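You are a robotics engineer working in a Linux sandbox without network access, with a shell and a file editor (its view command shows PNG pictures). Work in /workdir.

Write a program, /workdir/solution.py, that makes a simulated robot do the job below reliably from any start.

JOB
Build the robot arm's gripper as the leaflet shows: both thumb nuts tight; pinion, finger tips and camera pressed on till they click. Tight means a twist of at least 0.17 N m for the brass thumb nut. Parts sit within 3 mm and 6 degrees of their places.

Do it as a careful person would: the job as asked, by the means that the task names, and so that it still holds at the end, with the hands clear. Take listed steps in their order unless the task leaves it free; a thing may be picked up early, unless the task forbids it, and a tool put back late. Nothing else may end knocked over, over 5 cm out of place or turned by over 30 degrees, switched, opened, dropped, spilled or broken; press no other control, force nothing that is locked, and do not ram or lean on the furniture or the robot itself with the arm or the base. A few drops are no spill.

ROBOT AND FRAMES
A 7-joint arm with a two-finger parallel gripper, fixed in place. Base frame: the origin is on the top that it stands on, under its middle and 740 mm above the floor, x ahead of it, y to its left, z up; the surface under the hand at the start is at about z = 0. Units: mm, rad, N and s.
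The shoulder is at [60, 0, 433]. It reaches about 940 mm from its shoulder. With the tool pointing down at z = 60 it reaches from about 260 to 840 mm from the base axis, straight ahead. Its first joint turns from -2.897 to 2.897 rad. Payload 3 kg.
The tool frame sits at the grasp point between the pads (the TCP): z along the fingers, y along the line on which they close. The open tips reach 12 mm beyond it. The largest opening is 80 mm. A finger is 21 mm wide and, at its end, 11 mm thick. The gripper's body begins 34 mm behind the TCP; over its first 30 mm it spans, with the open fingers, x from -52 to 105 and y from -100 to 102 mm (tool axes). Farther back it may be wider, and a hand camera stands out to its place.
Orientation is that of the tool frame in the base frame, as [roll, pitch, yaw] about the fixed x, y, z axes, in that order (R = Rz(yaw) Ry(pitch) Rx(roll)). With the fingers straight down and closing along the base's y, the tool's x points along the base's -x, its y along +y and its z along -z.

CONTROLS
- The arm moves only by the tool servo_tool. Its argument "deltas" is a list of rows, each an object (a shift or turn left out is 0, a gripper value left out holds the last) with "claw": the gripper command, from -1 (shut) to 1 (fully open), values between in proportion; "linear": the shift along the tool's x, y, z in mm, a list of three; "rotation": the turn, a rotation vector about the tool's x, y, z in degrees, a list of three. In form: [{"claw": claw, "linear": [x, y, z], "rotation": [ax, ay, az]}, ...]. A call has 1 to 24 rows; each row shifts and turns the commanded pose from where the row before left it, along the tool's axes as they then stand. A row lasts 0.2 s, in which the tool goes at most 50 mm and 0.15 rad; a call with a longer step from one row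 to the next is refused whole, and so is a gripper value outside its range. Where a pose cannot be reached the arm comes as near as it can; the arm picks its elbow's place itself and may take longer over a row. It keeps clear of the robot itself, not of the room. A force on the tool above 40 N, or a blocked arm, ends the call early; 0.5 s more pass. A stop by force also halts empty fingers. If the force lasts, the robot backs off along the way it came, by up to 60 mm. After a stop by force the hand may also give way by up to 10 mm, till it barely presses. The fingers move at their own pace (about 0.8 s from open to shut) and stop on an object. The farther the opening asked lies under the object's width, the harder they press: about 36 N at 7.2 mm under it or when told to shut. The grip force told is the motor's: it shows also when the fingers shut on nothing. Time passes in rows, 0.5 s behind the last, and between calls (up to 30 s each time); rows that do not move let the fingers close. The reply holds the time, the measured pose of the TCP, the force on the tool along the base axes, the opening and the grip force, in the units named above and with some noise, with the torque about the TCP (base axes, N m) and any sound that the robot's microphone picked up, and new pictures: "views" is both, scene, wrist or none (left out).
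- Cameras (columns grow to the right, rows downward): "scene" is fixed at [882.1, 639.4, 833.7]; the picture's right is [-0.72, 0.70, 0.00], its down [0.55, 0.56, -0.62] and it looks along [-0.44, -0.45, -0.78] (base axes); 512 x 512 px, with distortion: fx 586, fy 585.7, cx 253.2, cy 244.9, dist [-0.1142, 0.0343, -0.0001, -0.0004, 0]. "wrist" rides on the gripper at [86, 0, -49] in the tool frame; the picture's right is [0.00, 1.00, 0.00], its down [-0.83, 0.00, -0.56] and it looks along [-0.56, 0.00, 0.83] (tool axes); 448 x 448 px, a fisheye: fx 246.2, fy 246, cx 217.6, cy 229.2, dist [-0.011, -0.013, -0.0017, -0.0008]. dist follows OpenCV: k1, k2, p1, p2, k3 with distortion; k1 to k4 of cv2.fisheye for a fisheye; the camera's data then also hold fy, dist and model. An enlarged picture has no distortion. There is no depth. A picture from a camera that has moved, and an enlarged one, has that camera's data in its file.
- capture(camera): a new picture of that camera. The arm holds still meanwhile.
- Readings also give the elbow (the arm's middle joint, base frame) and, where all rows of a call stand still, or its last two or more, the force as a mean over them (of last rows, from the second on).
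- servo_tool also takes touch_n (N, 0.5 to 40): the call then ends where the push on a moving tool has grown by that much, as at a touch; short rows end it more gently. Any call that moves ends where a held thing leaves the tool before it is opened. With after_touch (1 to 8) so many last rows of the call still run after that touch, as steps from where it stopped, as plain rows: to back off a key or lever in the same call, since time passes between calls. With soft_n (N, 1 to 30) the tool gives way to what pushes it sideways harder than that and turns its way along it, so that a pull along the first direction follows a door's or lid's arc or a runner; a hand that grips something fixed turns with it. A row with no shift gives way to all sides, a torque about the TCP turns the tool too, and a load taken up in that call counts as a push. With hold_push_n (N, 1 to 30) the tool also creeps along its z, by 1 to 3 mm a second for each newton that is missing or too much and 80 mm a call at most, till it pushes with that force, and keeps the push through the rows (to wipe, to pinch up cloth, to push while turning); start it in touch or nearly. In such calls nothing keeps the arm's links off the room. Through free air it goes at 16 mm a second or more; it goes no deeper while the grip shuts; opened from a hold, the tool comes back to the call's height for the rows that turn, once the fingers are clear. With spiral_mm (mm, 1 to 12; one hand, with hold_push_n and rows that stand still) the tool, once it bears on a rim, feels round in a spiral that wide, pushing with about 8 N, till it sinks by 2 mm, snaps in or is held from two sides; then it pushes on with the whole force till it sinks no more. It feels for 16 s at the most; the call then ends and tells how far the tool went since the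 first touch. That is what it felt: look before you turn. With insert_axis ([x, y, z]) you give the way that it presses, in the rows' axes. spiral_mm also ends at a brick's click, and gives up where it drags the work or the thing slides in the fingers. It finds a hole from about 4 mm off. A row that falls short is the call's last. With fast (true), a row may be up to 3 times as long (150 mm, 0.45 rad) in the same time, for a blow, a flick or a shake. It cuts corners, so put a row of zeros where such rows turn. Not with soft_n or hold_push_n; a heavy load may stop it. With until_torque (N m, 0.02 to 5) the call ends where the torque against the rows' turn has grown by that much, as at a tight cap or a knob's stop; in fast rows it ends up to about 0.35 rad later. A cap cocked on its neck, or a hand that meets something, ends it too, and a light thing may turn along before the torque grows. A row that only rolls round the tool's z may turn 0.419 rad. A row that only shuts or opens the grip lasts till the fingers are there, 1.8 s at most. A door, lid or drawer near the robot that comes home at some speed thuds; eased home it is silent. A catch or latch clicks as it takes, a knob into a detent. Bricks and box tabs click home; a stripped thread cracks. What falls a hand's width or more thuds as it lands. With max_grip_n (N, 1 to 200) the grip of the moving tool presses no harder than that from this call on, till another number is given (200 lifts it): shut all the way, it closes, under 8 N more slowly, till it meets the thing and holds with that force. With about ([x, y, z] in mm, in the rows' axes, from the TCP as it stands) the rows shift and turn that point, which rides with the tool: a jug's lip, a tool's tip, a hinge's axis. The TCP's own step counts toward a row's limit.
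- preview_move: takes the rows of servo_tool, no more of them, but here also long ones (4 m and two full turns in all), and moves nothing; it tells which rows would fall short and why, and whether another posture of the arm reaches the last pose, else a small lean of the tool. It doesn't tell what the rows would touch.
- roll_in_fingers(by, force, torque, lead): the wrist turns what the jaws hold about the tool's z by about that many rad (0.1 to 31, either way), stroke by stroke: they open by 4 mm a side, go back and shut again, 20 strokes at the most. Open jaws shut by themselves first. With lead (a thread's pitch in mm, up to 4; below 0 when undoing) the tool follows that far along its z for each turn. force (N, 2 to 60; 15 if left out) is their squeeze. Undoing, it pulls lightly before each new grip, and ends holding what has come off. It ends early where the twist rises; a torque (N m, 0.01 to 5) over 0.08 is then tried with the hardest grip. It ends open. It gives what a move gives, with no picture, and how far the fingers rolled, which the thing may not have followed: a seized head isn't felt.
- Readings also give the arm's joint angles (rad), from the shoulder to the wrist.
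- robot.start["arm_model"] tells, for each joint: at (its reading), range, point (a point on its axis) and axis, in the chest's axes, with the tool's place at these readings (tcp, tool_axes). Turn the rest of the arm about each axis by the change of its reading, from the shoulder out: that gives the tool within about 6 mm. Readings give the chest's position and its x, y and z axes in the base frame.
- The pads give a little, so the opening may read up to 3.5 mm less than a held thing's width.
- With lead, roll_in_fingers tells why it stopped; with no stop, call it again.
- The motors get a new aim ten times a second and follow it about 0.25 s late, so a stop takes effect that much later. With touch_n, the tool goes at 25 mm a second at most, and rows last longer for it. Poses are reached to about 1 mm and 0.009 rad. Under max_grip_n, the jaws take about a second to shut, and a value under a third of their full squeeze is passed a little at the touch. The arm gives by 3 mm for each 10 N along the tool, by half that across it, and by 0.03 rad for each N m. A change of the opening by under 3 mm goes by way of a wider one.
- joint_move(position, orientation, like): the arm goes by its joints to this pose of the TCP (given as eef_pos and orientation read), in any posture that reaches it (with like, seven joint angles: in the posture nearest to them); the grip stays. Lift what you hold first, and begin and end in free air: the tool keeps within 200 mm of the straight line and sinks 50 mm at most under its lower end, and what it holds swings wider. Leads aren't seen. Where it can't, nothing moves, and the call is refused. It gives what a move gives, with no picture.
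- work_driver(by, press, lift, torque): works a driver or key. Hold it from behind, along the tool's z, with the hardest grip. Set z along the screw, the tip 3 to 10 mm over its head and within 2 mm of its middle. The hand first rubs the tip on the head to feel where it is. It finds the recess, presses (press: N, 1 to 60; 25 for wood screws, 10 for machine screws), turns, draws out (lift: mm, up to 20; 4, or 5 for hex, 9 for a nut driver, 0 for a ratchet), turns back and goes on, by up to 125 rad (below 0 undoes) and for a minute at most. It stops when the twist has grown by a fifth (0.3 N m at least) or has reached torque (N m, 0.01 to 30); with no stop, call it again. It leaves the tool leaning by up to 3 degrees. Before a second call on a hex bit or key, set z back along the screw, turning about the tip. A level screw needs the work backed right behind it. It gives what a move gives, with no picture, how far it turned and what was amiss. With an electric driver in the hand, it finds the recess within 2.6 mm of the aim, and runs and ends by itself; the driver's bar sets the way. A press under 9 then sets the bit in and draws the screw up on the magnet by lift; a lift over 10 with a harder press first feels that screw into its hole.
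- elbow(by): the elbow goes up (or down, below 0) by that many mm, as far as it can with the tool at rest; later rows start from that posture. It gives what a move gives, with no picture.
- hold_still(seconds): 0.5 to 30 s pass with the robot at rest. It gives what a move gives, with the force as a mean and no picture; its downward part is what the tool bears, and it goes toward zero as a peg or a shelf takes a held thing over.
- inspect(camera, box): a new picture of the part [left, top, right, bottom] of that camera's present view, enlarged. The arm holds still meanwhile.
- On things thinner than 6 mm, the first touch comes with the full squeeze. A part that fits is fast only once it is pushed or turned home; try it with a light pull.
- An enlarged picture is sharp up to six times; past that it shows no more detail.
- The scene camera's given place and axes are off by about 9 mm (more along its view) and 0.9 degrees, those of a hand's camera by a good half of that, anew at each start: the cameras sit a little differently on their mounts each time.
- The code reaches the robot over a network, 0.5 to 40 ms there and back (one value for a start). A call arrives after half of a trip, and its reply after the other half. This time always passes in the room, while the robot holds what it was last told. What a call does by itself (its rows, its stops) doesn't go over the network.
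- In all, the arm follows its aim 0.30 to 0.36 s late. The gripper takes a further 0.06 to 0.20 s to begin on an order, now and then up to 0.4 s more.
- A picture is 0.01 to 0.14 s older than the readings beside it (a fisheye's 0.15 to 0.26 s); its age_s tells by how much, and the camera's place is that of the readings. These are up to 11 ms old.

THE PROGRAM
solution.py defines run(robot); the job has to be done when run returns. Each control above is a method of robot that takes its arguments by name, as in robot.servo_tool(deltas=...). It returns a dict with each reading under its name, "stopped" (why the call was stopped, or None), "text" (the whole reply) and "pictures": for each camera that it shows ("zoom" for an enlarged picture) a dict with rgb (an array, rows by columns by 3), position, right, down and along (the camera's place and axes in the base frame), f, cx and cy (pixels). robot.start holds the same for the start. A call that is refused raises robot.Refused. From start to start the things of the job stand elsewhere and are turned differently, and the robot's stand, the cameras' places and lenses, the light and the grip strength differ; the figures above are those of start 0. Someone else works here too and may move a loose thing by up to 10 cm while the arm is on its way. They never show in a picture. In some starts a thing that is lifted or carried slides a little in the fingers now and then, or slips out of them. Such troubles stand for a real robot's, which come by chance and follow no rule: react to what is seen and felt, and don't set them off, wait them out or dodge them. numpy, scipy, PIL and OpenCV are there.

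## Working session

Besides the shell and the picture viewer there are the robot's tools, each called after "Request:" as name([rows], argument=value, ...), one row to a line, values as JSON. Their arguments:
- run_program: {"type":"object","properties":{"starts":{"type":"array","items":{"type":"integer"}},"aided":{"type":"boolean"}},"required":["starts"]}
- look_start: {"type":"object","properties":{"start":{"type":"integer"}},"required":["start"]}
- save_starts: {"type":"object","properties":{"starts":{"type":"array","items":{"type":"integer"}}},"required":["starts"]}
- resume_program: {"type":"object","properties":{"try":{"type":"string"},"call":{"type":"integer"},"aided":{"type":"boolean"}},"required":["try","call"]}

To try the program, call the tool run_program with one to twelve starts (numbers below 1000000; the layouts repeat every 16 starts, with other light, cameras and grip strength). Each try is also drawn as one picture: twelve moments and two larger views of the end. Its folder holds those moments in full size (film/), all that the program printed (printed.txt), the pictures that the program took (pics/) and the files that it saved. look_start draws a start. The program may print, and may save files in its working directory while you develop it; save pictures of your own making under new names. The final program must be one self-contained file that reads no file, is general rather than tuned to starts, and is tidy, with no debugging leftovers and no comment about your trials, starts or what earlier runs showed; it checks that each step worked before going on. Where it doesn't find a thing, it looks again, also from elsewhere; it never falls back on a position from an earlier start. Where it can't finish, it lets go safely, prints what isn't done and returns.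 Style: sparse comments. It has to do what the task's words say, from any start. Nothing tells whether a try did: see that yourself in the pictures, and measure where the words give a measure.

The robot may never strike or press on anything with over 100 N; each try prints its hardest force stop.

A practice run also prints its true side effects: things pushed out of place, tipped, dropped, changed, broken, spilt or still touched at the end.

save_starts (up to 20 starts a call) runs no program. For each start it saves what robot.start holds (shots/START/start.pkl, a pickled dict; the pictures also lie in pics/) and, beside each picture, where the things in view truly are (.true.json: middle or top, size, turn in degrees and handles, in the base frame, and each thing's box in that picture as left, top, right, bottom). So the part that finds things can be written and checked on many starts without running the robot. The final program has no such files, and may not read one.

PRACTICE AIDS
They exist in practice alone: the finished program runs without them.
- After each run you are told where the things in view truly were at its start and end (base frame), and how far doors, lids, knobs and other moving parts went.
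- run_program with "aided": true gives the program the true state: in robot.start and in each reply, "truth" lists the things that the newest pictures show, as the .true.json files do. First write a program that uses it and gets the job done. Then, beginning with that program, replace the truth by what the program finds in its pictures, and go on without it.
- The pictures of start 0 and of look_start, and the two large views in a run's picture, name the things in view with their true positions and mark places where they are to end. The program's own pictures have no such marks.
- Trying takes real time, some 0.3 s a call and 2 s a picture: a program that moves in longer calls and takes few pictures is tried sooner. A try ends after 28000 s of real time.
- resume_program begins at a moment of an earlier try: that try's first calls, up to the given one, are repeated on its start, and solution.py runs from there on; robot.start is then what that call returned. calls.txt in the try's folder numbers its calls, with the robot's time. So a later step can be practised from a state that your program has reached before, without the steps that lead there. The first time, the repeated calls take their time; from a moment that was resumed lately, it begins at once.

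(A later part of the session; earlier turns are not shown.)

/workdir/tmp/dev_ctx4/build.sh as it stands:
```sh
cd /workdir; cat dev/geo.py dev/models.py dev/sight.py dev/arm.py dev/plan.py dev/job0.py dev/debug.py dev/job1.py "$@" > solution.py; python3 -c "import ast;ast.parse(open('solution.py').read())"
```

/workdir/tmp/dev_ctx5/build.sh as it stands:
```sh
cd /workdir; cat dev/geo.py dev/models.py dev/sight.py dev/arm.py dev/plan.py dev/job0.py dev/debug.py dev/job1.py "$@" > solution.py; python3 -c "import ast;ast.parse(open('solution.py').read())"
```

```bash
cd /workdir && ls dev && cat dev/build.sh && wc -l dev/*.py && sh dev/build.sh && wc -l solution.py
```

```text
arm.py
ba0.py
base.py
build.sh
dbg.py
debug.py
dry.sh
ed.py
exp_arm.py
exp_faults.py
exp_mast.py
exp_roll.py
exp_snap.py
exp_tight.py
exp_topple.py
fake.py
geo.py
geo_old.py
house.pkl
job0.py
job1.py
layouts.pkl
mk_layouts.py
models.py
models_old.py
mont.py
plan.py
rep.py
rep.sh
show.py
show2.py
show3.py
sight.py
spy.py
spy_run.py
t_dry.py
t_exam.py
t_exam2.py
t_exam3.py
t_fit.py
t_hand.py
t_house.py
t_parts.py
t_pick.py
t_plan.py
t_sc2.py
t_sc3.py
t_scene.py
t_slide.py
t_steps.py
t_survey.py
t_view.py
t_wr.py
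tri.py
views10.pkl
views4.pkl
views7.pkl
views8.pkl
cd /workdir; cat dev/geo.py dev/models.py dev/sight.py dev/arm.py dev/plan.py dev/job0.py dev/debug.py dev/job1.py dev/spy_run.py "$@" > solution.py; python3 -c "import ast;ast.parse(open('solution.py').read())"; python3 -m pyflakes solution.py 2>/dev/null | head
   299 dev/arm.py
    28 dev/ba0.py
    54 dev/base.py
    61 dev/dbg.py
    57 dev/debug.py
     2 dev/ed.py
    56 dev/exp_arm.py
    33 dev/exp_faults.py
    29 dev/exp_mast.py
    15 dev/exp_roll.py
    27 dev/exp_snap.py
    20 dev/exp_tight.py
    33 dev/exp_topple.py
    27 dev/fake.py
   322 dev/geo.py
   270 dev/geo_old.py
   243 dev/job0.py
   411 dev/job1.py
    25 dev/mk_layouts.py
   109 dev/models.py
    47 dev/models_old.py
    10 dev/mont.py
   210 dev/plan.py
    19 dev/rep.py
    11 dev/show.py
    13 dev/show2.py
    13 dev/show3.py
   409 dev/sight.py
     8 dev/spy.py
    19 dev/spy_run.py
    70 dev/t_dry.py
    20 dev/t_exam.py
    11 dev/t_exam2.py
    14 dev/t_exam3.py
    17 dev/t_fit.py
    19 dev/t_hand.py
    21 dev/t_house.py
    58 dev/t_parts.py
    12 dev/t_pick.py
    24 dev/t_plan.py
     8 dev/t_sc2.py
    12 dev/t_sc3.py
    28 dev/t_scene.py
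    14 dev/t_slide.py
    16 dev/t_steps.py
    32 dev/t_survey.py
    17 dev/t_view.py
    21 dev/t_wr.py
    15 dev/tri.py
  3309 total
2079 solution.py
```

```bash
cd /workdir && cat dev/job0.py dev/debug.py dev/spy_run.py
```

```text
# ---------------------------------------------------------------- getting about and looking

RANGE_BIAS = 0.6  # mm by which the housing's outline reads too far


class GiveUp(Exception):
    pass


class Scout:
    """Moves the hand about the room and keeps track of where things are."""

    def __init__(self, robot):
        self.robot = robot
        self.arm = Arm(robot)
        self.room = Room()
        self.table = None
        self.held = self.grip = None
        self.doubted = []
        self.upset = set()

    def empty_handed(self):
        return self.arm.width < 1.2

    def gauge(self):
        """A function that tells how much room the hand and its load have at a pose."""
        blocks, points = hand_blocks(self.arm.width), self.room.points()
        if not self.held:
            return lambda T: clearance(T, blocks, points)
        load, tree = self.held.points[::3], cKDTree(points)
        return lambda T: min(clearance(T, blocks, points), apply(T, load)[:, 2].min(),
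                             tree.query(apply(T, load), distance_upper_bound=20)[0].min() - 2)

    def travel(self, goal):
        """Goes to goal by the lowest clear way; False if there is none."""
        arm, room_at = self.arm, self.gauge()
        if room_at(goal) < 1:
            return False

        def is_clear(first, last):
            shares = np.linspace(0, 1, int(np.abs(last - first) @ (50, 50, 30, 30, 15, 20, 8)) + 3)[1:]
            return all(room_at(arm.chain.forward(first + u * (last - first))[0]) > 9 for u in shares)

        near = np.linalg.norm((goal - arm.aim)[:2, 3]) < 40
        for height in (0 if near else 110, 130, 160, 200, 85, 260, 330):
            leave, arrive = way_up(arm.aim, height, room_at, goal), way_up(goal, height, room_at, arm.aim)
            first = arm.angles if np.allclose(leave[-1], arm.aim) else arm.chain.posture(leave[-1])
            last = arm.chain.posture(arrive[-1])
            if first is not None and last is not None and is_clear(first, last):
                free = arm.along(leave) or not arm.reply['stopped']
                if free and is_clear(arm.angles, last) and arm.swing(arrive[-1], last) and arm.along(arrive[::-1]):
                    return True
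                if arm.bumped:
                    raise GiveUp('the hand met something on its way')
                if self.held and self.empty_handed():
                    break
        return False

    def viewpoints(self, target, height, slants, suits):
        """Poses from which the camera sees the target, the handiest first."""
        turns = np.r_[wrist_turn(self.arm.aim), np.linspace(-1.57, 3.14, 7)]
        options = []
        for slant in slants:
            for side in np.arange(8 if slant else 1) * np.pi / 4:
                eye = target + height * np.array([np.tan(slant) * np.cos(side), np.tan(slant) * np.sin(side), 1])
                if not suits(unit(target - eye)):
                    continue
                for wrist, lean in product(turns, (0, -0.45) if slant > 0.6 else (0,)):
                    axes = down(wrist + np.pi + bearing(eye)) @ turn((0, lean, 0))
                    T = frame(eye - axes @ self.arm.mount[:3, 3], axes)
                    column, row = self.arm.pixel_of(target, T)[0]
                    if 130 < column < 310 and 60 < row < 230 and in_reach(T):
                        effort = np.linalg.norm((T - self.arm.aim)[:3, 3]) + 90 * abs(wrist_turn(T) - turns[0])
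                        options.append((effort + 500 * slant + abs(column - 218), len(options), eye, T))
        return [(eye, T) for _, _, eye, T in sorted(options)]

    def go_and_look(self, target, half, height, slants=(0, 0.3, 0.55, 0.75, 0.9), suits=lambda way: True, part=None):
        """A picture of the target from the best place that the hand can get to, or None."""
        options = self.viewpoints(target, height, slants, suits)
        if part:
            options.sort(key=lambda option: round(5 * behind(option[0], part.points[::20], self.room.blocks()).mean()))
        room_at = self.gauge()
        free = (T for _, T in options if room_at(T) > 10)
        for T in islice(free, 8):
            if self.travel(T):
                return self.arm.look(target, half)
        return None

    def take_stock(self):
        """Finds housing and leaflet in the scene camera, then measures them and the loose parts with the hand's."""
        scene = View(self.robot.start['pictures']['scene'])
        for swing in (0.6, -1.2, 0.6, None):
            table = table_tint(scene)
            rough = find_housing(scene, table)
            leaflet = rough and find_leaflet(scene, table, rough)
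            if leaflet:
                break
            if swing is None:
                raise GiveUp('the housing and the leaflet were not found')
            about = frame(SHOULDER) @ flat(0, 0, 0, swing) @ frame(-SHOULDER)
            self.arm.move(raised(self.arm.aim, 340))
            self.arm.move(about @ self.arm.aim, rest=2)
            scene = View(self.robot.capture(camera='scene')['pictures']['scene'])
        rough = refine(scene, rough, reaches=(4, 3, 2, 2))
        self.room.fixed += [rough, leaflet]
        if not any(self.calibrate(rough, *where) for where in ((250, (0, 0.3, 0.55)), (280, (0.3, 0.55)), (210, (0.55, 0.3)))):
            raise GiveUp('the housing could not be measured')
        rough.pose = rough.pose @ flat(0, 0, 0, np.pi * (rough.pose[:3, 0] @ self.room.housing.pose[:3, 0] < 0))
        error = self.room.housing.pose @ inverse(rough.pose)
        housing, leaflet.pose = self.room.housing, error @ leaflet.pose
        back = apply(inverse(housing.pose), leaflet.pose[:3, 3])[1]
        wall = Thing('wall', housing.pose @ flat(0, back, 0, np.pi * (back > 0)))
        self.room.fixed[1:] = [housing, Thing('peg', housing.pose), leaflet, wall]
        views = self.survey()
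        leaflet.pose = refine_leaflet(views, self.table, leaflet)
        say('leaflet', apply(leaflet.pose @ inverse(LEAFLET_LEAN), (0, -96.5, 0)).round(), np.degrees(yaw_of(leaflet.pose)).round(1))

    def calibrate(self, rough, height, slants):
        """Fits the housing's place and the camera's mount together, from all round; False if that fails."""
        arm = self.arm
        first = self.go_and_look(rough.pose[:3, 3] + 30 * UP, 200, height, slants)
        self.table = first and table_tint(first)
        housing = first and find_housing(first, self.table)
        if not housing:
            return False
        housing = refine(first, housing)
        place, views = housing.pose[:3, 3], [first]
        stations = [(-1.5, -40, 0, 150, 0), (-1.5, 50, 50, 140, 0), (0, -20, -50, 140, 0), (0, -10, 0, 150, 0.3),
                    (1.6, -30, 0, 150, 0), (3.0, 10, 40, 140, -0.3), (3.0, -50, -30, 150, 0)]
        for wrist, back, side, above, tilt in stations if wrist_turn(arm.aim) < 0.8 else stations[::-1]:
            axes = down(wrist + np.pi + bearing(place))
            if self.travel(frame(place + axes @ (back, side, -above), axes @ turn((0, tilt, 0)))):
                views.append(arm.look(place + 30 * UP, 90))
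        mount = arm.mount

        def scene(x):
            for view in views:
                view.pose = view.tool @ mount @ frame(x[4:7], turn(x[7:]))
            return [showing(view, 'housing', flat(*x[:4])) for view in views]

        either_end = [np.r_[place[:2], 0, yaw_of(housing.pose) + a, np.zeros(6)] for a in (0, np.pi)]
        spread = (8, 8, 0.5, 0.05, 6, 6, 10, 0.015, 0.015, 0.015)
        DEBUG(views=views, housing=housing, mount=mount)
        x, matched, _ = max((fit_edges(scene, start, spread, (50, 35, 25, 16, 10, 6, 4, 3, 3)) for start in either_end),
                            key=lambda fit: fit[1])
        say('calibration', x.round(3), matched)
        if matched < 0.75:
            return False
        self.room.housing = Thing('housing', flat(*x[:4]))
        arm.mount = frame((0, 0, RANGE_BIAS)) @ mount @ frame(x[4:7], turn(x[7:]))
        return True

    def note_parts(self, view):
        """Replaces what is known of the loose parts in view by what the picture shows."""
        self.table = table_tint(view, self.table)
        hiding = self.room.blocks() + view.hand
        seen = spot(view, self.table, hiding)
        self.room.bare |= ground_map(view, colour_masks(view, self.table)['table']) > 0.5
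        DEBUG(survey=view, fixed=self.room.fixed + self.room.fitted, parts=seen)

        def grade(part):
            """How well the picture shows a part at that place."""
            pixels = view.project(part.points[::20])
            inside = ((pixels > 5) & (pixels < len(view.rgb) - 5)).all(1).mean()
            way = view.pose[:3, 3] - part.middle
            return (inside * (1 - behind(view.pose[:3, 3], part.points[::20], hiding).mean())) ** 3 * view.focal[0] * way[2] / (way @ way)

        for part in seen:
            part.grade = grade(part)
        kept = [old for old in self.room.loose if grade(old) < max(0.6 * old.grade, 0.2)]
        fresh = [new for new in seen if new.grade > 0.2 and self.room.holds(new) and not any(new.overlaps(old) for old in kept)]
        self.room.loose = kept + fresh
        return fresh

    def survey(self, wanted=None, turn_by=0.0):
        """Pictures of the table on both sides of the housing; with a kind, only till one is seen."""
        views = []
        for out in (1, 0, -1):
            towards = turn((0, 0, turn_by)) @ self.room.housing.pose[:3, 0] * out
            view = self.go_and_look(self.room.housing.pose[:3, 3] + 260 * towards, 300, 290,
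                                    (0.3, 0.55) if out else (0, 0.3), lambda way: way @ towards >= 0)
            views += [view] if view else []
            if view and any(part.kind == wanted for part in self.note_parts(view)):
                break
        return views

    def look_closer(self, part, needed=0.8):
        """The part as measured from close by, or None if it does not stand there."""
        view = self.go_and_look(part.middle, 100, 230, part=part)
        self.room.forget(part)
        seen = [new for new in (self.note_parts(view) if view else ()) if new.kind == part.kind]
        for new in sorted(seen, key=lambda p: np.linalg.norm(p.middle - part.middle)):
            fitted = refine(view, new, self.room.blocks())
            say('located', part.kind, fitted.middle[:2].round(1), round(np.degrees(yaw_of(fitted.pose))), round(new.score, 2), round(fitted.score, 2))
            if fitted.score > (0.6 if part.kind in ('servo', 'bridge', 'nut') else needed):
                new.pose = right_way_round([view], fitted).pose
                return new
        return None

    def examine(self, part):
        """The part as measured from several sides, however it lies, or None if it is not there."""
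        place, views = part.middle, []
        for _ in range(3):
            ways = [unit(place - view.pose[:3, 3]) for view in views]
            view = self.go_and_look(place, 85, 160, (0.55, 0.75, 0.3), lambda way: all(way @ other < 0.78 for other in ways), part)
            views += [view] if view else []
        self.room.loose = [other for other in self.room.loose if other.kind != part.kind or np.linalg.norm(other.middle - place) > 30]
        DEBUG(examine=views, part=part, others=self.room.things(), table=self.table, truth=list(TRUTH))
        found = len(views) > 1 and find_lying(views, self.table, part.kind, place, self.room.things())
        if not found:
            say('examined', part.kind, 'nothing', len(views))
            return None
        say('examined', part.kind, found.middle.round(1), 'up', found.pose[:3, 2].round(2), 'low', found.points[:, 2].min().round(1), round(found.score, 2), len(views), near_truth(found.middle))
        self.room.loose = [other for other in self.room.loose if not other.overlaps(found)] + [found]
        return found

    def measure(self, part):
        first, second = (self.examine, self.look_closer) if part.kind in self.upset else (self.look_closer, self.examine)
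        return first(part) or second(part) or self.look_closer(part, 0.65)

    def promise(self, part):
        doubts = sum(part.kind == other.kind and part.overlaps(other) for other in self.doubted)
        return part.score - np.linalg.norm(part.middle - self.room.housing.middle) / 1000 - 0.7 * doubts

    def locate(self, kind):
        """A loose part of the kind, measured from close by."""
        for turn_by in (0, 0.5, -0.5, 1.57, None):
            for _ in range(4):
                known = [part for part in self.room.loose if part.kind == kind and self.promise(part) > -1]
                if known:
                    guess = max(known, key=self.promise)
                    part = self.measure(guess)
                    if part:
                        return part
                    self.doubted.append(guess)
            if turn_by is not None:
                self.survey(kind, turn_by)
        part = self.examine(Thing(kind, shifted(self.room.housing.pose, RIM * UP)))
        if not part:
            raise GiveUp(f'no loose {kind} was found')
        return part


import pickle, time
np.set_printoptions(suppress=True, linewidth=200, precision=3)
LOG = []
def DEBUG(**k):
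    for v in k.get('views', []): v.inks = {}
    def plain(v):
        if isinstance(v, View): return dict(picture=v.picture, pose=v.pose.copy(), tool=getattr(v, 'tool', None), width=getattr(v, 'width', None))
        if isinstance(v, Thing): return (v.kind, v.pose.copy(), v.score)
        if isinstance(v, (list, tuple)): return [plain(u) for u in v]
        return v
    with open('log.pkl', 'ab') as f: pickle.dump({n: plain(v) for n, v in k.items()}, f)
_look = Arm.look
def look(self, *a):
    v = _look(self, *a); v.width = self.width; return v
Arm.look = look
class Spy:
    def __init__(s, robot): s.r = robot; s.n = 0
    def __getattr__(s, name):
        f = getattr(s.r, name)
        if name in ('start', 'Refused'): return f
        def call(**k):
            r = f(**k); s.n += 1
            with open('spy.txt', 'a') as o:
                keep = [l for l in r['text'].split('\n') if not l.startswith(('chest', 'elbow'))]
                o.write(f"{s.n} {name} {({a: b for a, b in k.items() if a != 'deltas'})} rows={len(k.get('deltas', []))} | " + ' | '.join(keep) + '\n')
            if r.get('truth'): TRUTH[:] = r['truth']
            return r
        return call
TRUTH = []

def say(*a):
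    with open('say.txt', 'a') as f: print(*a, file=f)
_print = print
def print(*a, **k):
    _print(*a, **k)
    if not k: say('!!', *a)

def near_truth(place):
    t = sorted(TRUTH, key=lambda t: np.linalg.norm(np.array(t['centre']) - place))[:1]
    return [(t[0]['name'].split()[-1], t[0]['centre'], t[0]['yaw'], t[0].get('tilt'))] if t else []

def true_in_hand(self):
    """True middle of the held part minus the believed one, in the tool frame."""
    m = apply(self.arm.pose, self.held.middle)
    t = sorted(TRUTH, key=lambda t: np.linalg.norm(np.array(t['centre']) - m))[:1]
    return t and ('true', ((np.array(t[0]['centre']) - m) @ self.arm.pose[:3, :3]).round(1), t[0].get('tilt'))

def true_on_housing(self, part):
    return [(apply(inverse(self.room.housing.pose), t['centre']).round(1), t['yaw'], t['tilt']) for t in TRUTH if np.linalg.norm(np.array(t['centre']) - part.middle) < 8][:1]

def _say(self, tag):
    r = self.arm.reply
    extra = [l[:50] for l in r['text'].split('\n') if l.startswith(('heard', 'stopped', 'spiral', 'felt'))]
    say(tag, r['time'], apply(inverse(self.room.housing.pose), self.arm.pose[:3, 3]).round(1), 'F', self.arm.force.round(1), 'w', r['grip_width'], *extra)
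Scout.say = _say


_run = run
def run(robot):
    _run(Spy(robot))
_withdraw = Builder.withdraw
def withdraw(self):
    _withdraw(self)
    if len(self.room.fitted) == 10 and TRUTH:
        self.robot.capture(camera='wrist')
        out = []
        for part in self.room.fitted:
            t = min(TRUTH, key=lambda t: np.linalg.norm(np.array(t['centre']) - part.middle))
            d = np.array(t['centre']) - part.middle
            if np.linalg.norm(d) < 10:
                a = np.degrees(wrap(np.radians(t['yaw']) - yaw_of(part.pose), np.pi / 2)) if part.kind not in ('nut', 'pinion') else 0
                out.append(f"{part.kind[:3]} {np.linalg.norm(d):.1f}/{abs(a):.0f}/{t.get('tilt')}")
        say('FINAL', *out)
Builder.withdraw = withdraw
```

```bash
cd /workdir && cat dev/job1.py
```

```text
# ---------------------------------------------------------------- taking up and setting down

class Astray(Exception):
    """A part is not where, or not held how, it was taken to be."""


class Handler(Scout):
    def __init__(self, robot):
        super().__init__(robot)
        self.first_sight = self.held_width = None
        self.failed_grips = []

    def pick(self, part, grip, opening):
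        """Takes the part up; False if the hand cannot get to it."""
        arm = self.arm
        if any(np.allclose(part.pose @ grip.pose, T, atol=(0.1, 0.1, 0.1, 3)) for T in self.failed_grips):
            return False
        arm.grip(opening)
        if not self.travel(backed(part.pose @ grip.pose, grip.depth + 20)):
            return False
        self.confirm(part)
        T = part.pose @ grip.pose
        if arm.move(backed(T, grip.depth + 5), 5, touch_n=6):
            arm.settle(backed(T, grip.depth + 5))
            arm.move(T, 5, touch_n=5)
        self.say('down')
        if np.linalg.norm((arm.pose - T)[:3, 3]) < 4:
            arm.grip(0)
        if not grip.width - 4 < arm.width < max(grip.width, grip.span) + 1.5:
            self.say('missed')
            arm.grip(opening)
            arm.move(backed(T, grip.depth + 20), 15)
            self.upset.add(part.kind)
            self.failed_grips.append(T)
            raise Astray(f'the fingers did not close on the {part.kind}')
        self.room.forget(part)
        self.held_width = min(arm.width, grip.width)
        self.size_up(part, grip)
        arm.move(shifted(backed(arm.aim, 15), 5 * UP), 10)
        self.check_hold()
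        return True

    def confirm(self, part):
        """A last look at the part before the fingers go down on it."""
        view, hiding = self.arm.look(part.middle, part.radius + 12), self.room.blocks()
        if behind(view.pose[:3, 3], part.points[::10], hiding).mean() < 0.6:
            now = refine(view, part, hiding, (20, 12, 8, 5, 3, 3))
            DEBUG(close=view, part=now)
            say('close', (now.middle - part.middle)[:2].round(1), rotation_between(part.pose, now.pose)[2].round(3), round(now.score, 2))
            if now.score < (0.5 if part.upright else 0.3) or np.linalg.norm(now.middle - part.middle) > 4:
                raise Astray(f'the {part.kind} is not where it was seen')
            part.pose = right_way_round([view], now).pose
            if part.pose is not now.pose:
                raise Astray(f'the {part.kind} lies the other way round')

    def size_up(self, part, grip):
        """Works out how the part sits in the fingers, which have centred it and turned it square."""
        arm = self.arm
        miss = inverse(arm.pose) @ part.pose @ grip.pose
        pitch = turn(rotation_between(np.eye(4), miss) * (0, 1, 0))
        self.grip, self.held = grip, Thing(part.kind, frame(miss[:3, 3] * (1, 0, 1), pitch) @ inverse(grip.square))
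        if grip not in GRIPS[part.kind]:
            return
        view = self.look_at_held()
        seen = find_held(view, self.held, (3, 0.5, 0.1, 0.001, 0.001, 0.03))
        DEBUG(inhand=view, held=self.held, seen=seen, truth=list(TRUTH))
        say('held', (self.held.pose @ grip.square)[:3, 3].round(1), (seen.pose @ inverse(self.held.pose))[:3, 3].round(1), round(seen.score, 2), 'w', arm.width, round(grip.width, 1), true_in_hand(self))
        pushed = (seen.pose @ inverse(self.held.pose))[0, 3]
        if seen.score > 0.5 and abs(pushed) > 1.3:
            self.held.pose[0, 3] += pushed
        self.first_sight = max(find_held(view, self.held, (3, 0.5, 3, 0.01, 0.08, 0.02)), seen, key=lambda fit: fit.score)

    def look_at_held(self):
        view = self.arm.look(apply(self.arm.pose, self.held.middle), self.held.radius + 10)
        alike = [thing for thing in self.room.things() if thing.kind == self.held.kind and view.depth(thing.points).min() > 20]
        view.hand += [(solid, thing.pose) for thing in alike for solid in SOLIDS[thing.kind]]
        return view

    def note_sliding(self):
        """Looks whether the part has slid in the fingers; False if its pose there is no longer known."""
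        if not self.first_sight:
            return False
        view = self.look_at_held()
        slide, matched = find_slide(view, self.first_sight)
        moved = np.linalg.norm(apply(slide, self.held.points) - self.held.points, axis=1).max()
        DEBUG(inhand=view, held=self.first_sight, slide=slide, truth=list(TRUTH))
        say('slide', slide[:3, 3].round(1), rotation_between(np.eye(4), slide).round(3), round(moved, 1), round(self.first_sight.score, 2), round(matched, 2), true_in_hand(self), 'SLID' if moved > 1.2 or matched < 0.35 else '')
        if moved > 1.2:
            self.held.pose, self.first_sight.pose = slide @ self.held.pose, slide @ self.first_sight.pose
        return matched > max(0.35, 0.55 * self.first_sight.score)

    def check_hold(self):
        """Notes where the part has fallen, or that it now hangs by a thinner end."""
        arm, kind = self.arm, self.held.kind
        if arm.width > self.held_width - 3.5 and not self.empty_handed():
            return
        arm.grip(0)
        if self.empty_handed():
            self.say('DROPPED')
            place, self.held = apply(arm.pose, self.held.middle), None
            points = self.room.points()
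            floor = points[np.linalg.norm((points - place)[:, :2], axis=1) < 8, 2].max(initial=0)
            self.expect(Thing(kind, shifted(turned_poses(kind, place)[0], floor * UP)))
            raise Astray(f'the {kind} slipped out of the fingers')
        self.say('HANGS')
        self.held.pose = shifted(self.held.pose, (0, 0, max(4 - self.held.points[:, 2].min(), 0)))
        self.held_width, self.first_sight = arm.width, None
        self.upset.add(kind)

    def expect(self, part):
        """Notes a part that may have tumbled, to be looked for first and with care."""
        part.score = 2.0
        self.room.loose.append(part)
        self.upset.add(part.kind)

    def carry(self, where, height):
        """Brings the held part to that height over its place; False if there is no way."""
        reached = self.travel(shifted(where @ inverse(self.held.pose), height * UP))
        self.check_hold()
        return reached

    def put_aside(self, seat, lie=None, last_resort=()):
        """Sets the held part down on bare table, and tells where."""
        arm, part = self.arm, Thing(self.held.kind, self.arm.pose @ self.held.pose)
        grip = Grip(part.kind, self.grip.pose, inverse(self.held.pose))
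        places = chain(islice(free_places(self.room, part, grip, seat, lie), 8), last_resort)
        there = next((there for there in places if self.carry(there, 25)), None)
        if there is None:
            raise GiveUp(f'there is no place to set the {part.kind} down')
        arm.move(shifted(there @ inverse(self.held.pose), -8 * UP), 2.5, touch_n=3)
        self.say('set down')
        self.check_hold()
        arm.ease_off()
        arm.grip(self.grip.width + 12)
        self.held, part.pose = None, there
        if lie is None:
            self.room.loose.append(part)
        else:
            self.expect(part)
        arm.move(backed(arm.aim, self.grip.depth + 20), 15)
        return there

    def shift(self, part, seat):
        """Moves an awkwardly placed part to where it can be gripped for fitting, or turns a toppled one toward upright."""
        points = self.room.points(without=part)
        ways = ((*way, None) for way in shifting_grips(points, part)) if part.upright else righting_grips(points, part)
        for grip, opening, lie in islice(ways, 15):
            say('shift', part.kind, grip.note)
            if next(free_places(self.room, part, grip, seat, lie), None) is not None and self.pick(part, grip, opening):
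                if self.put_aside(seat, lie, [part.pose]) is part.pose:
                    self.failed_grips.append(part.pose @ grip.pose)
                return
        self.doubted.append(part)
        self.failed_grips.clear()
        raise Astray(f'the hand cannot get at the {part.kind}')


# ---------------------------------------------------------------- the job

class Step:
    """A part's place on the housing, how far above it the part meets its guide, and the side of the jaw that guides it."""

    def __init__(self, name, kind, place, entry, jaw=0):
        self.name, self.kind, self.seat, self.entry, self.jaw = name, kind, flat(*place), entry, jaw


STEPS = [
    Step('servo', 'servo', (0, 0, POCKET_FLOOR, 0), 28),
    Step('pinion', 'pinion', (0, 0, 46.6, 0), 7),
    Step('jaw 1', 'jaw', (JAW_POST, 0, DECK, 0), 23.5),
    Step('jaw 2', 'jaw', (-JAW_POST, 0, DECK, np.pi), 23.5, 1),
    Step('bridge plate', 'bridge', (0, 0, POST_TOP, 0), 15.5),
    *[Step(f'thumb nut {k + 1}', 'nut', (0, y, POST_TOP + 4, 0), 11.5) for k, y in enumerate(STUDS)],
    *[Step(f'finger tip {k + 1}', 'tip', (side * JAW_POST, 0, DECK + 43.8, 0), 13.5, side) for k, side in enumerate((1, -1))],
    Step('camera', 'camera', (*PEG, DECK, 0), 12),
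]
CLICKING = ('pinion', 'tip', 'camera')
PITCH = 1.0  # mm a turn
TIGHT = 0.17  # N m


class Builder(Handler):
    def __init__(self, robot):
        super().__init__(robot)
        self.shortfalls = []

    def build(self):
        self.take_stock()
        say([(p.kind[:3], *p.middle[:2].round().astype(int).tolist()) for p in self.room.loose])
        self.clear_surroundings()
        for step in STEPS:
            self.fit(step)

    def seat_of(self, step):
        return self.room.housing.pose @ step.seat

    def clear_surroundings(self):
        """Moves parts off the housing that the growing assembly would shut in."""
        housing = self.room.housing
        for index, step in {step.kind: (index, step) for index, step in enumerate(STEPS)}.values():
            points = np.concatenate([housing.points, *[Thing(s.kind, self.seat_of(s)).points for s in STEPS[:index]]])
            for part in [p for p in self.room.loose if p.kind == step.kind and np.linalg.norm(p.middle - housing.middle) < 160]:
                if index and not any(shifting_grips(points, part, 0.7)):
                    try:
                        part = self.measure(part)
                        if part:
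                            self.shift(part, self.seat_of(step))
                    except Astray as trouble:
                        print(f'Making room: {trouble}.')

    def fit(self, step):
        seat = self.seat_of(step)
        say('==', step.name, self.arm.reply['time'])
        troubled = False
        for _ in range(14):
            try:
                if self.held:
                    self.put_aside(seat)
                part = self.locate(step.kind)
                if troubled and step.jaw:
                    troubled = not self.centre_jaw(step.jaw)
                grips = fitting_grips(self.room.points(without=part), part, seat, wrist_turn(self.arm.aim)) if part.upright else []
                for grip, opening, turned in grips[:3]:
                    if self.pick(part, grip, opening):
                        return self.install(step, turned)
                self.shift(part, seat)
            except Astray as trouble:
                print(f'{step.name.capitalize()}: {trouble}.')
                troubled = True
        raise GiveUp(f'the {step.name} could not be fitted')

    def install(self, step, seat):
        arm, room = self.arm, self.room
        if step.kind == 'nut':
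            seat = seat @ flat(0, 0, 0, 2.8 - wrist_turn(seat @ inverse(self.held.pose)))
        top = max(thing.points[:, 2].max() for thing in (room.housing, *room.fitted))
        if not self.carry(seat, top + 14 - seat[2, 3]):
            raise Astray('the hand cannot bring it to its place')
        if not any(self.insert(step, seat) for _ in range(3)):
            self.upset.add(step.kind)
            raise Astray('it does not go in')
        home, self.held = seat @ inverse(self.held.pose), None
        if step.kind == 'nut':
            self.screw_down(step, np.r_[seat[:2, 3], home[2, 3]])
        arm.grip(self.grip.width + 6)
        arm.move(raised(arm.aim, top + 45), 15)
        part = Thing(step.kind, seat)
        seen = self.glance(part)
        if step.kind in ('jaw', 'tip') and abs(apply(inverse(seat), seen.pose[:3, 3])[0]) > 2:
            self.centre_jaw(np.sign(step.seat[0, 3]))
            seen = self.glance(part)
        if step.kind in CLICKING and not arm.clicked:
            self.expect(part)
            raise Astray('its catch has let go')
        if not self.is_seated(part, seen):
            self.upset.add(step.kind)
            raise Astray('it is not seen in its place')
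        room.fitted.append(part)

    def insert(self, step, seat):
        """Lowers the held part onto its guide and presses it home; False, with the part lifted off, if it sticks."""
        arm = self.arm
        arm.move(shifted(seat @ inverse(self.held.pose), (step.entry + 8) * UP), 15, rest=2, touch_n=8)
        self.check_hold()
        known = self.note_sliding()
        P = seat @ inverse(self.held.pose)
        if not known or np.linalg.norm(lean_of(P)) > 0.12 or clearance(P, hand_blocks(self.grip.width + 6), self.room.points()) < 0.3:
            raise Astray('it does not sit right in the fingers')
        over = shifted(P, (step.entry + 4) * UP)
        arm.settle(over)
        arm.clicked = False
        arm.move(shifted(P, -1.5 * UP), 3, touch_n=4)
        self.say('in')
        self.check_hold()
        arm.press(5)
        self.say(f'pressed, left {(arm.pose - P)[2, 3]:.1f}')
        if (arm.pose - P)[2, 3] > step.entry - 2.5 and step.kind != 'pinion':
            arm.press(10, spiral_mm=3)
            self.say(f'SPIRAL, left {(arm.pose - P)[2, 3]:.1f}')
        if step.kind != 'nut' and not arm.clicked and (arm.pose - P)[2, 3] > 1.5:
            arm.press(10, rows=12)
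            self.say(f'pressed 10, left {(arm.pose - P)[2, 3]:.1f}')
        left = (arm.pose - P)[2, 3]
        arm.ease_off()
        self.check_hold()
        if self.click_home(P) if step.kind in CLICKING else left < (step.entry - 2.5 if step.kind == 'nut' else 2):
            return True
        arm.move(raised(arm.aim, over[2, 3] + 4), 5, touch_n=15)
        return False

    def click_home(self, P):
        """Pushes the held part home briskly till its catch is heard to take, and lets go if the catch then holds."""
        arm = self.arm
        for _ in range(7):
            if arm.clicked:
                arm.grip(self.grip.width + 6)
                self.say('let go')
                if arm.clicked:
                    return True
                arm.grip(0)
            if (arm.pose - P)[2, 3] > 3:
                break
            arm.move(shifted(arm.aim, 4.5 * UP), 3, rest=2)
            arm.move(shifted(arm.aim, -7.5 * UP), 3, rest=2)
            self.say('brisk')
            arm.ease_off()
        return arm.clicked

    def screw_down(self, step, home):
        """Runs the nut down, stroke by stroke, with a light grip that slips once it bears; then tightens it."""
        arm = self.arm
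        first, last = arm.chain.limits[:, 6] + (0.3, -0.25)
        place, peaks = np.r_[home[:2], arm.pose[2, 3]], []
        for _ in range(20):
            arm.grip(0, 10)
            if arm.width < self.held_width - 4.5:
                self.upset.add(step.kind)
                raise Astray('it has left its stud')
            place[2] = max(place[2] - PITCH * (last - arm.angles[6]) / (2 * np.pi), home[2])
            arm.spin(last, place)
            bears = arm.twist > 0.06 and place[2] < home[2] + 2
            self.say(f'stroke {arm.twist:.2f}')
            arm.grip(self.grip.width + 6)
            arm.spin(first, place)
            if bears or place[2] == home[2]:
                peaks.append(self.tighten(place))
                if peaks[-1] > TIGHT + 0.015:
                    return
                if sum(peak > 0.12 for peak in peaks) > 2:
                    self.shortfalls.append(f'The {step.name} is tight only to about {max(peaks):.2f} N m.')
                    return
        raise GiveUp(f'the {step.name} does not run down')

    def tighten(self, place):
        """Turns on with a firm grip till the nut is well tight or the fingers slip; the highest twist felt."""
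        arm, twists, peak = self.arm, [], 0.0
        arm.grip(0, 32)
        while len(twists) < (24 if peak > 0.08 else 10) and peak < TIGHT + 0.07:
            arm.spin(arm.angles[6] + 0.06, place)
            twists.append(arm.twist)
            peak = max(peak, sum(twists[-3:]) / 3)
        self.say(f'tight {peak:.3f} {arm.reply["grasp_force"]} {twists}')
        arm.grip(self.grip.width + 6)
        return peak

    def centre_jaw(self, side):
        """Slides a jaw along its track to its place, with the fingers shut on its post; False if there is no room."""
        arm = self.arm
        poses = [self.room.housing.pose @ frame((side * JAW_POST, 0, POST_TOP + 18.5), down(yaw)) for yaw in (np.pi / 2, -np.pi / 2)]
        arm.grip(30)
        for T in sorted(poses, key=lambda T: abs(wrist_turn(T) - wrist_turn(arm.aim))):
            if in_reach(T) and self.gauge()(T) > 1 and self.travel(backed(T, 50)):
                arm.settle(backed(T, 38))
                reached = arm.move(T, 5, touch_n=5)
                if reached:
                    arm.grip(0)
                    arm.settle(T)
                    self.say('CENTRED')
                    arm.grip(30)
                arm.move(backed(T, 55), 15)
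                return reached
        return False

    def glance(self, part):
        """The part as one picture shows it near its place."""
        view = self.arm.look(part.middle, part.radius + 15)
        seen = refine(view, part, [block for thing in self.room.fitted for block in thing.blocks], (12, 8, 5, 3, 3))
        DEBUG(after=view, fixed=[seen])
        say('seated', (seen.middle - part.middle)[:2].round(1), rotation_between(part.pose, seen.pose)[2].round(3), round(seen.score, 2), true_on_housing(self, part))
        return right_way_round([view], seen)

    def is_seated(self, part, seen):
        """Whether the part shows in its place: at a glance, or else from several sides."""
        if part.kind == 'nut' or seen.score > 0.4 and seen.coincides(part):
            return True
        self.room.loose.append(part)
        seen = self.examine(part)
        if seen and seen.coincides(part):
            self.room.forget(seen)
            return True
        return False

    def withdraw(self):
        """Sets down what is still held and takes the hand clear of the work."""
        arm = self.arm
        if self.held:
            with suppress(GiveUp, Astray):
                self.put_aside(self.seat_of(STEPS[len(self.room.fitted)]))
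        if self.held:
            arm.move(shifted(arm.aim, -arm.pose[2, 3] * UP), 5, touch_n=3)
            arm.grip(self.grip.width + 12)
            self.held = None
            arm.move(backed(arm.aim, 40), 5, touch_n=10)
        with suppress(GiveUp):
            if not self.travel(raised(arm.aim, 220)):
                arm.move(backed(arm.aim, 40), 5, touch_n=10)


def run(robot):
    builder = Builder(robot)
    try:
        builder.build()
    except (GiveUp, robot.Refused) as why:
        print(f'Stopped: {why}.')
    builder.withdraw()
    left = [step.name for step in STEPS[len(builder.room.fitted):]]
    if left:
        builder.shortfalls.append(f'Not fitted: {", ".join(left)}.')
    print(' '.join(builder.shortfalls) or 'The gripper is built.')
```

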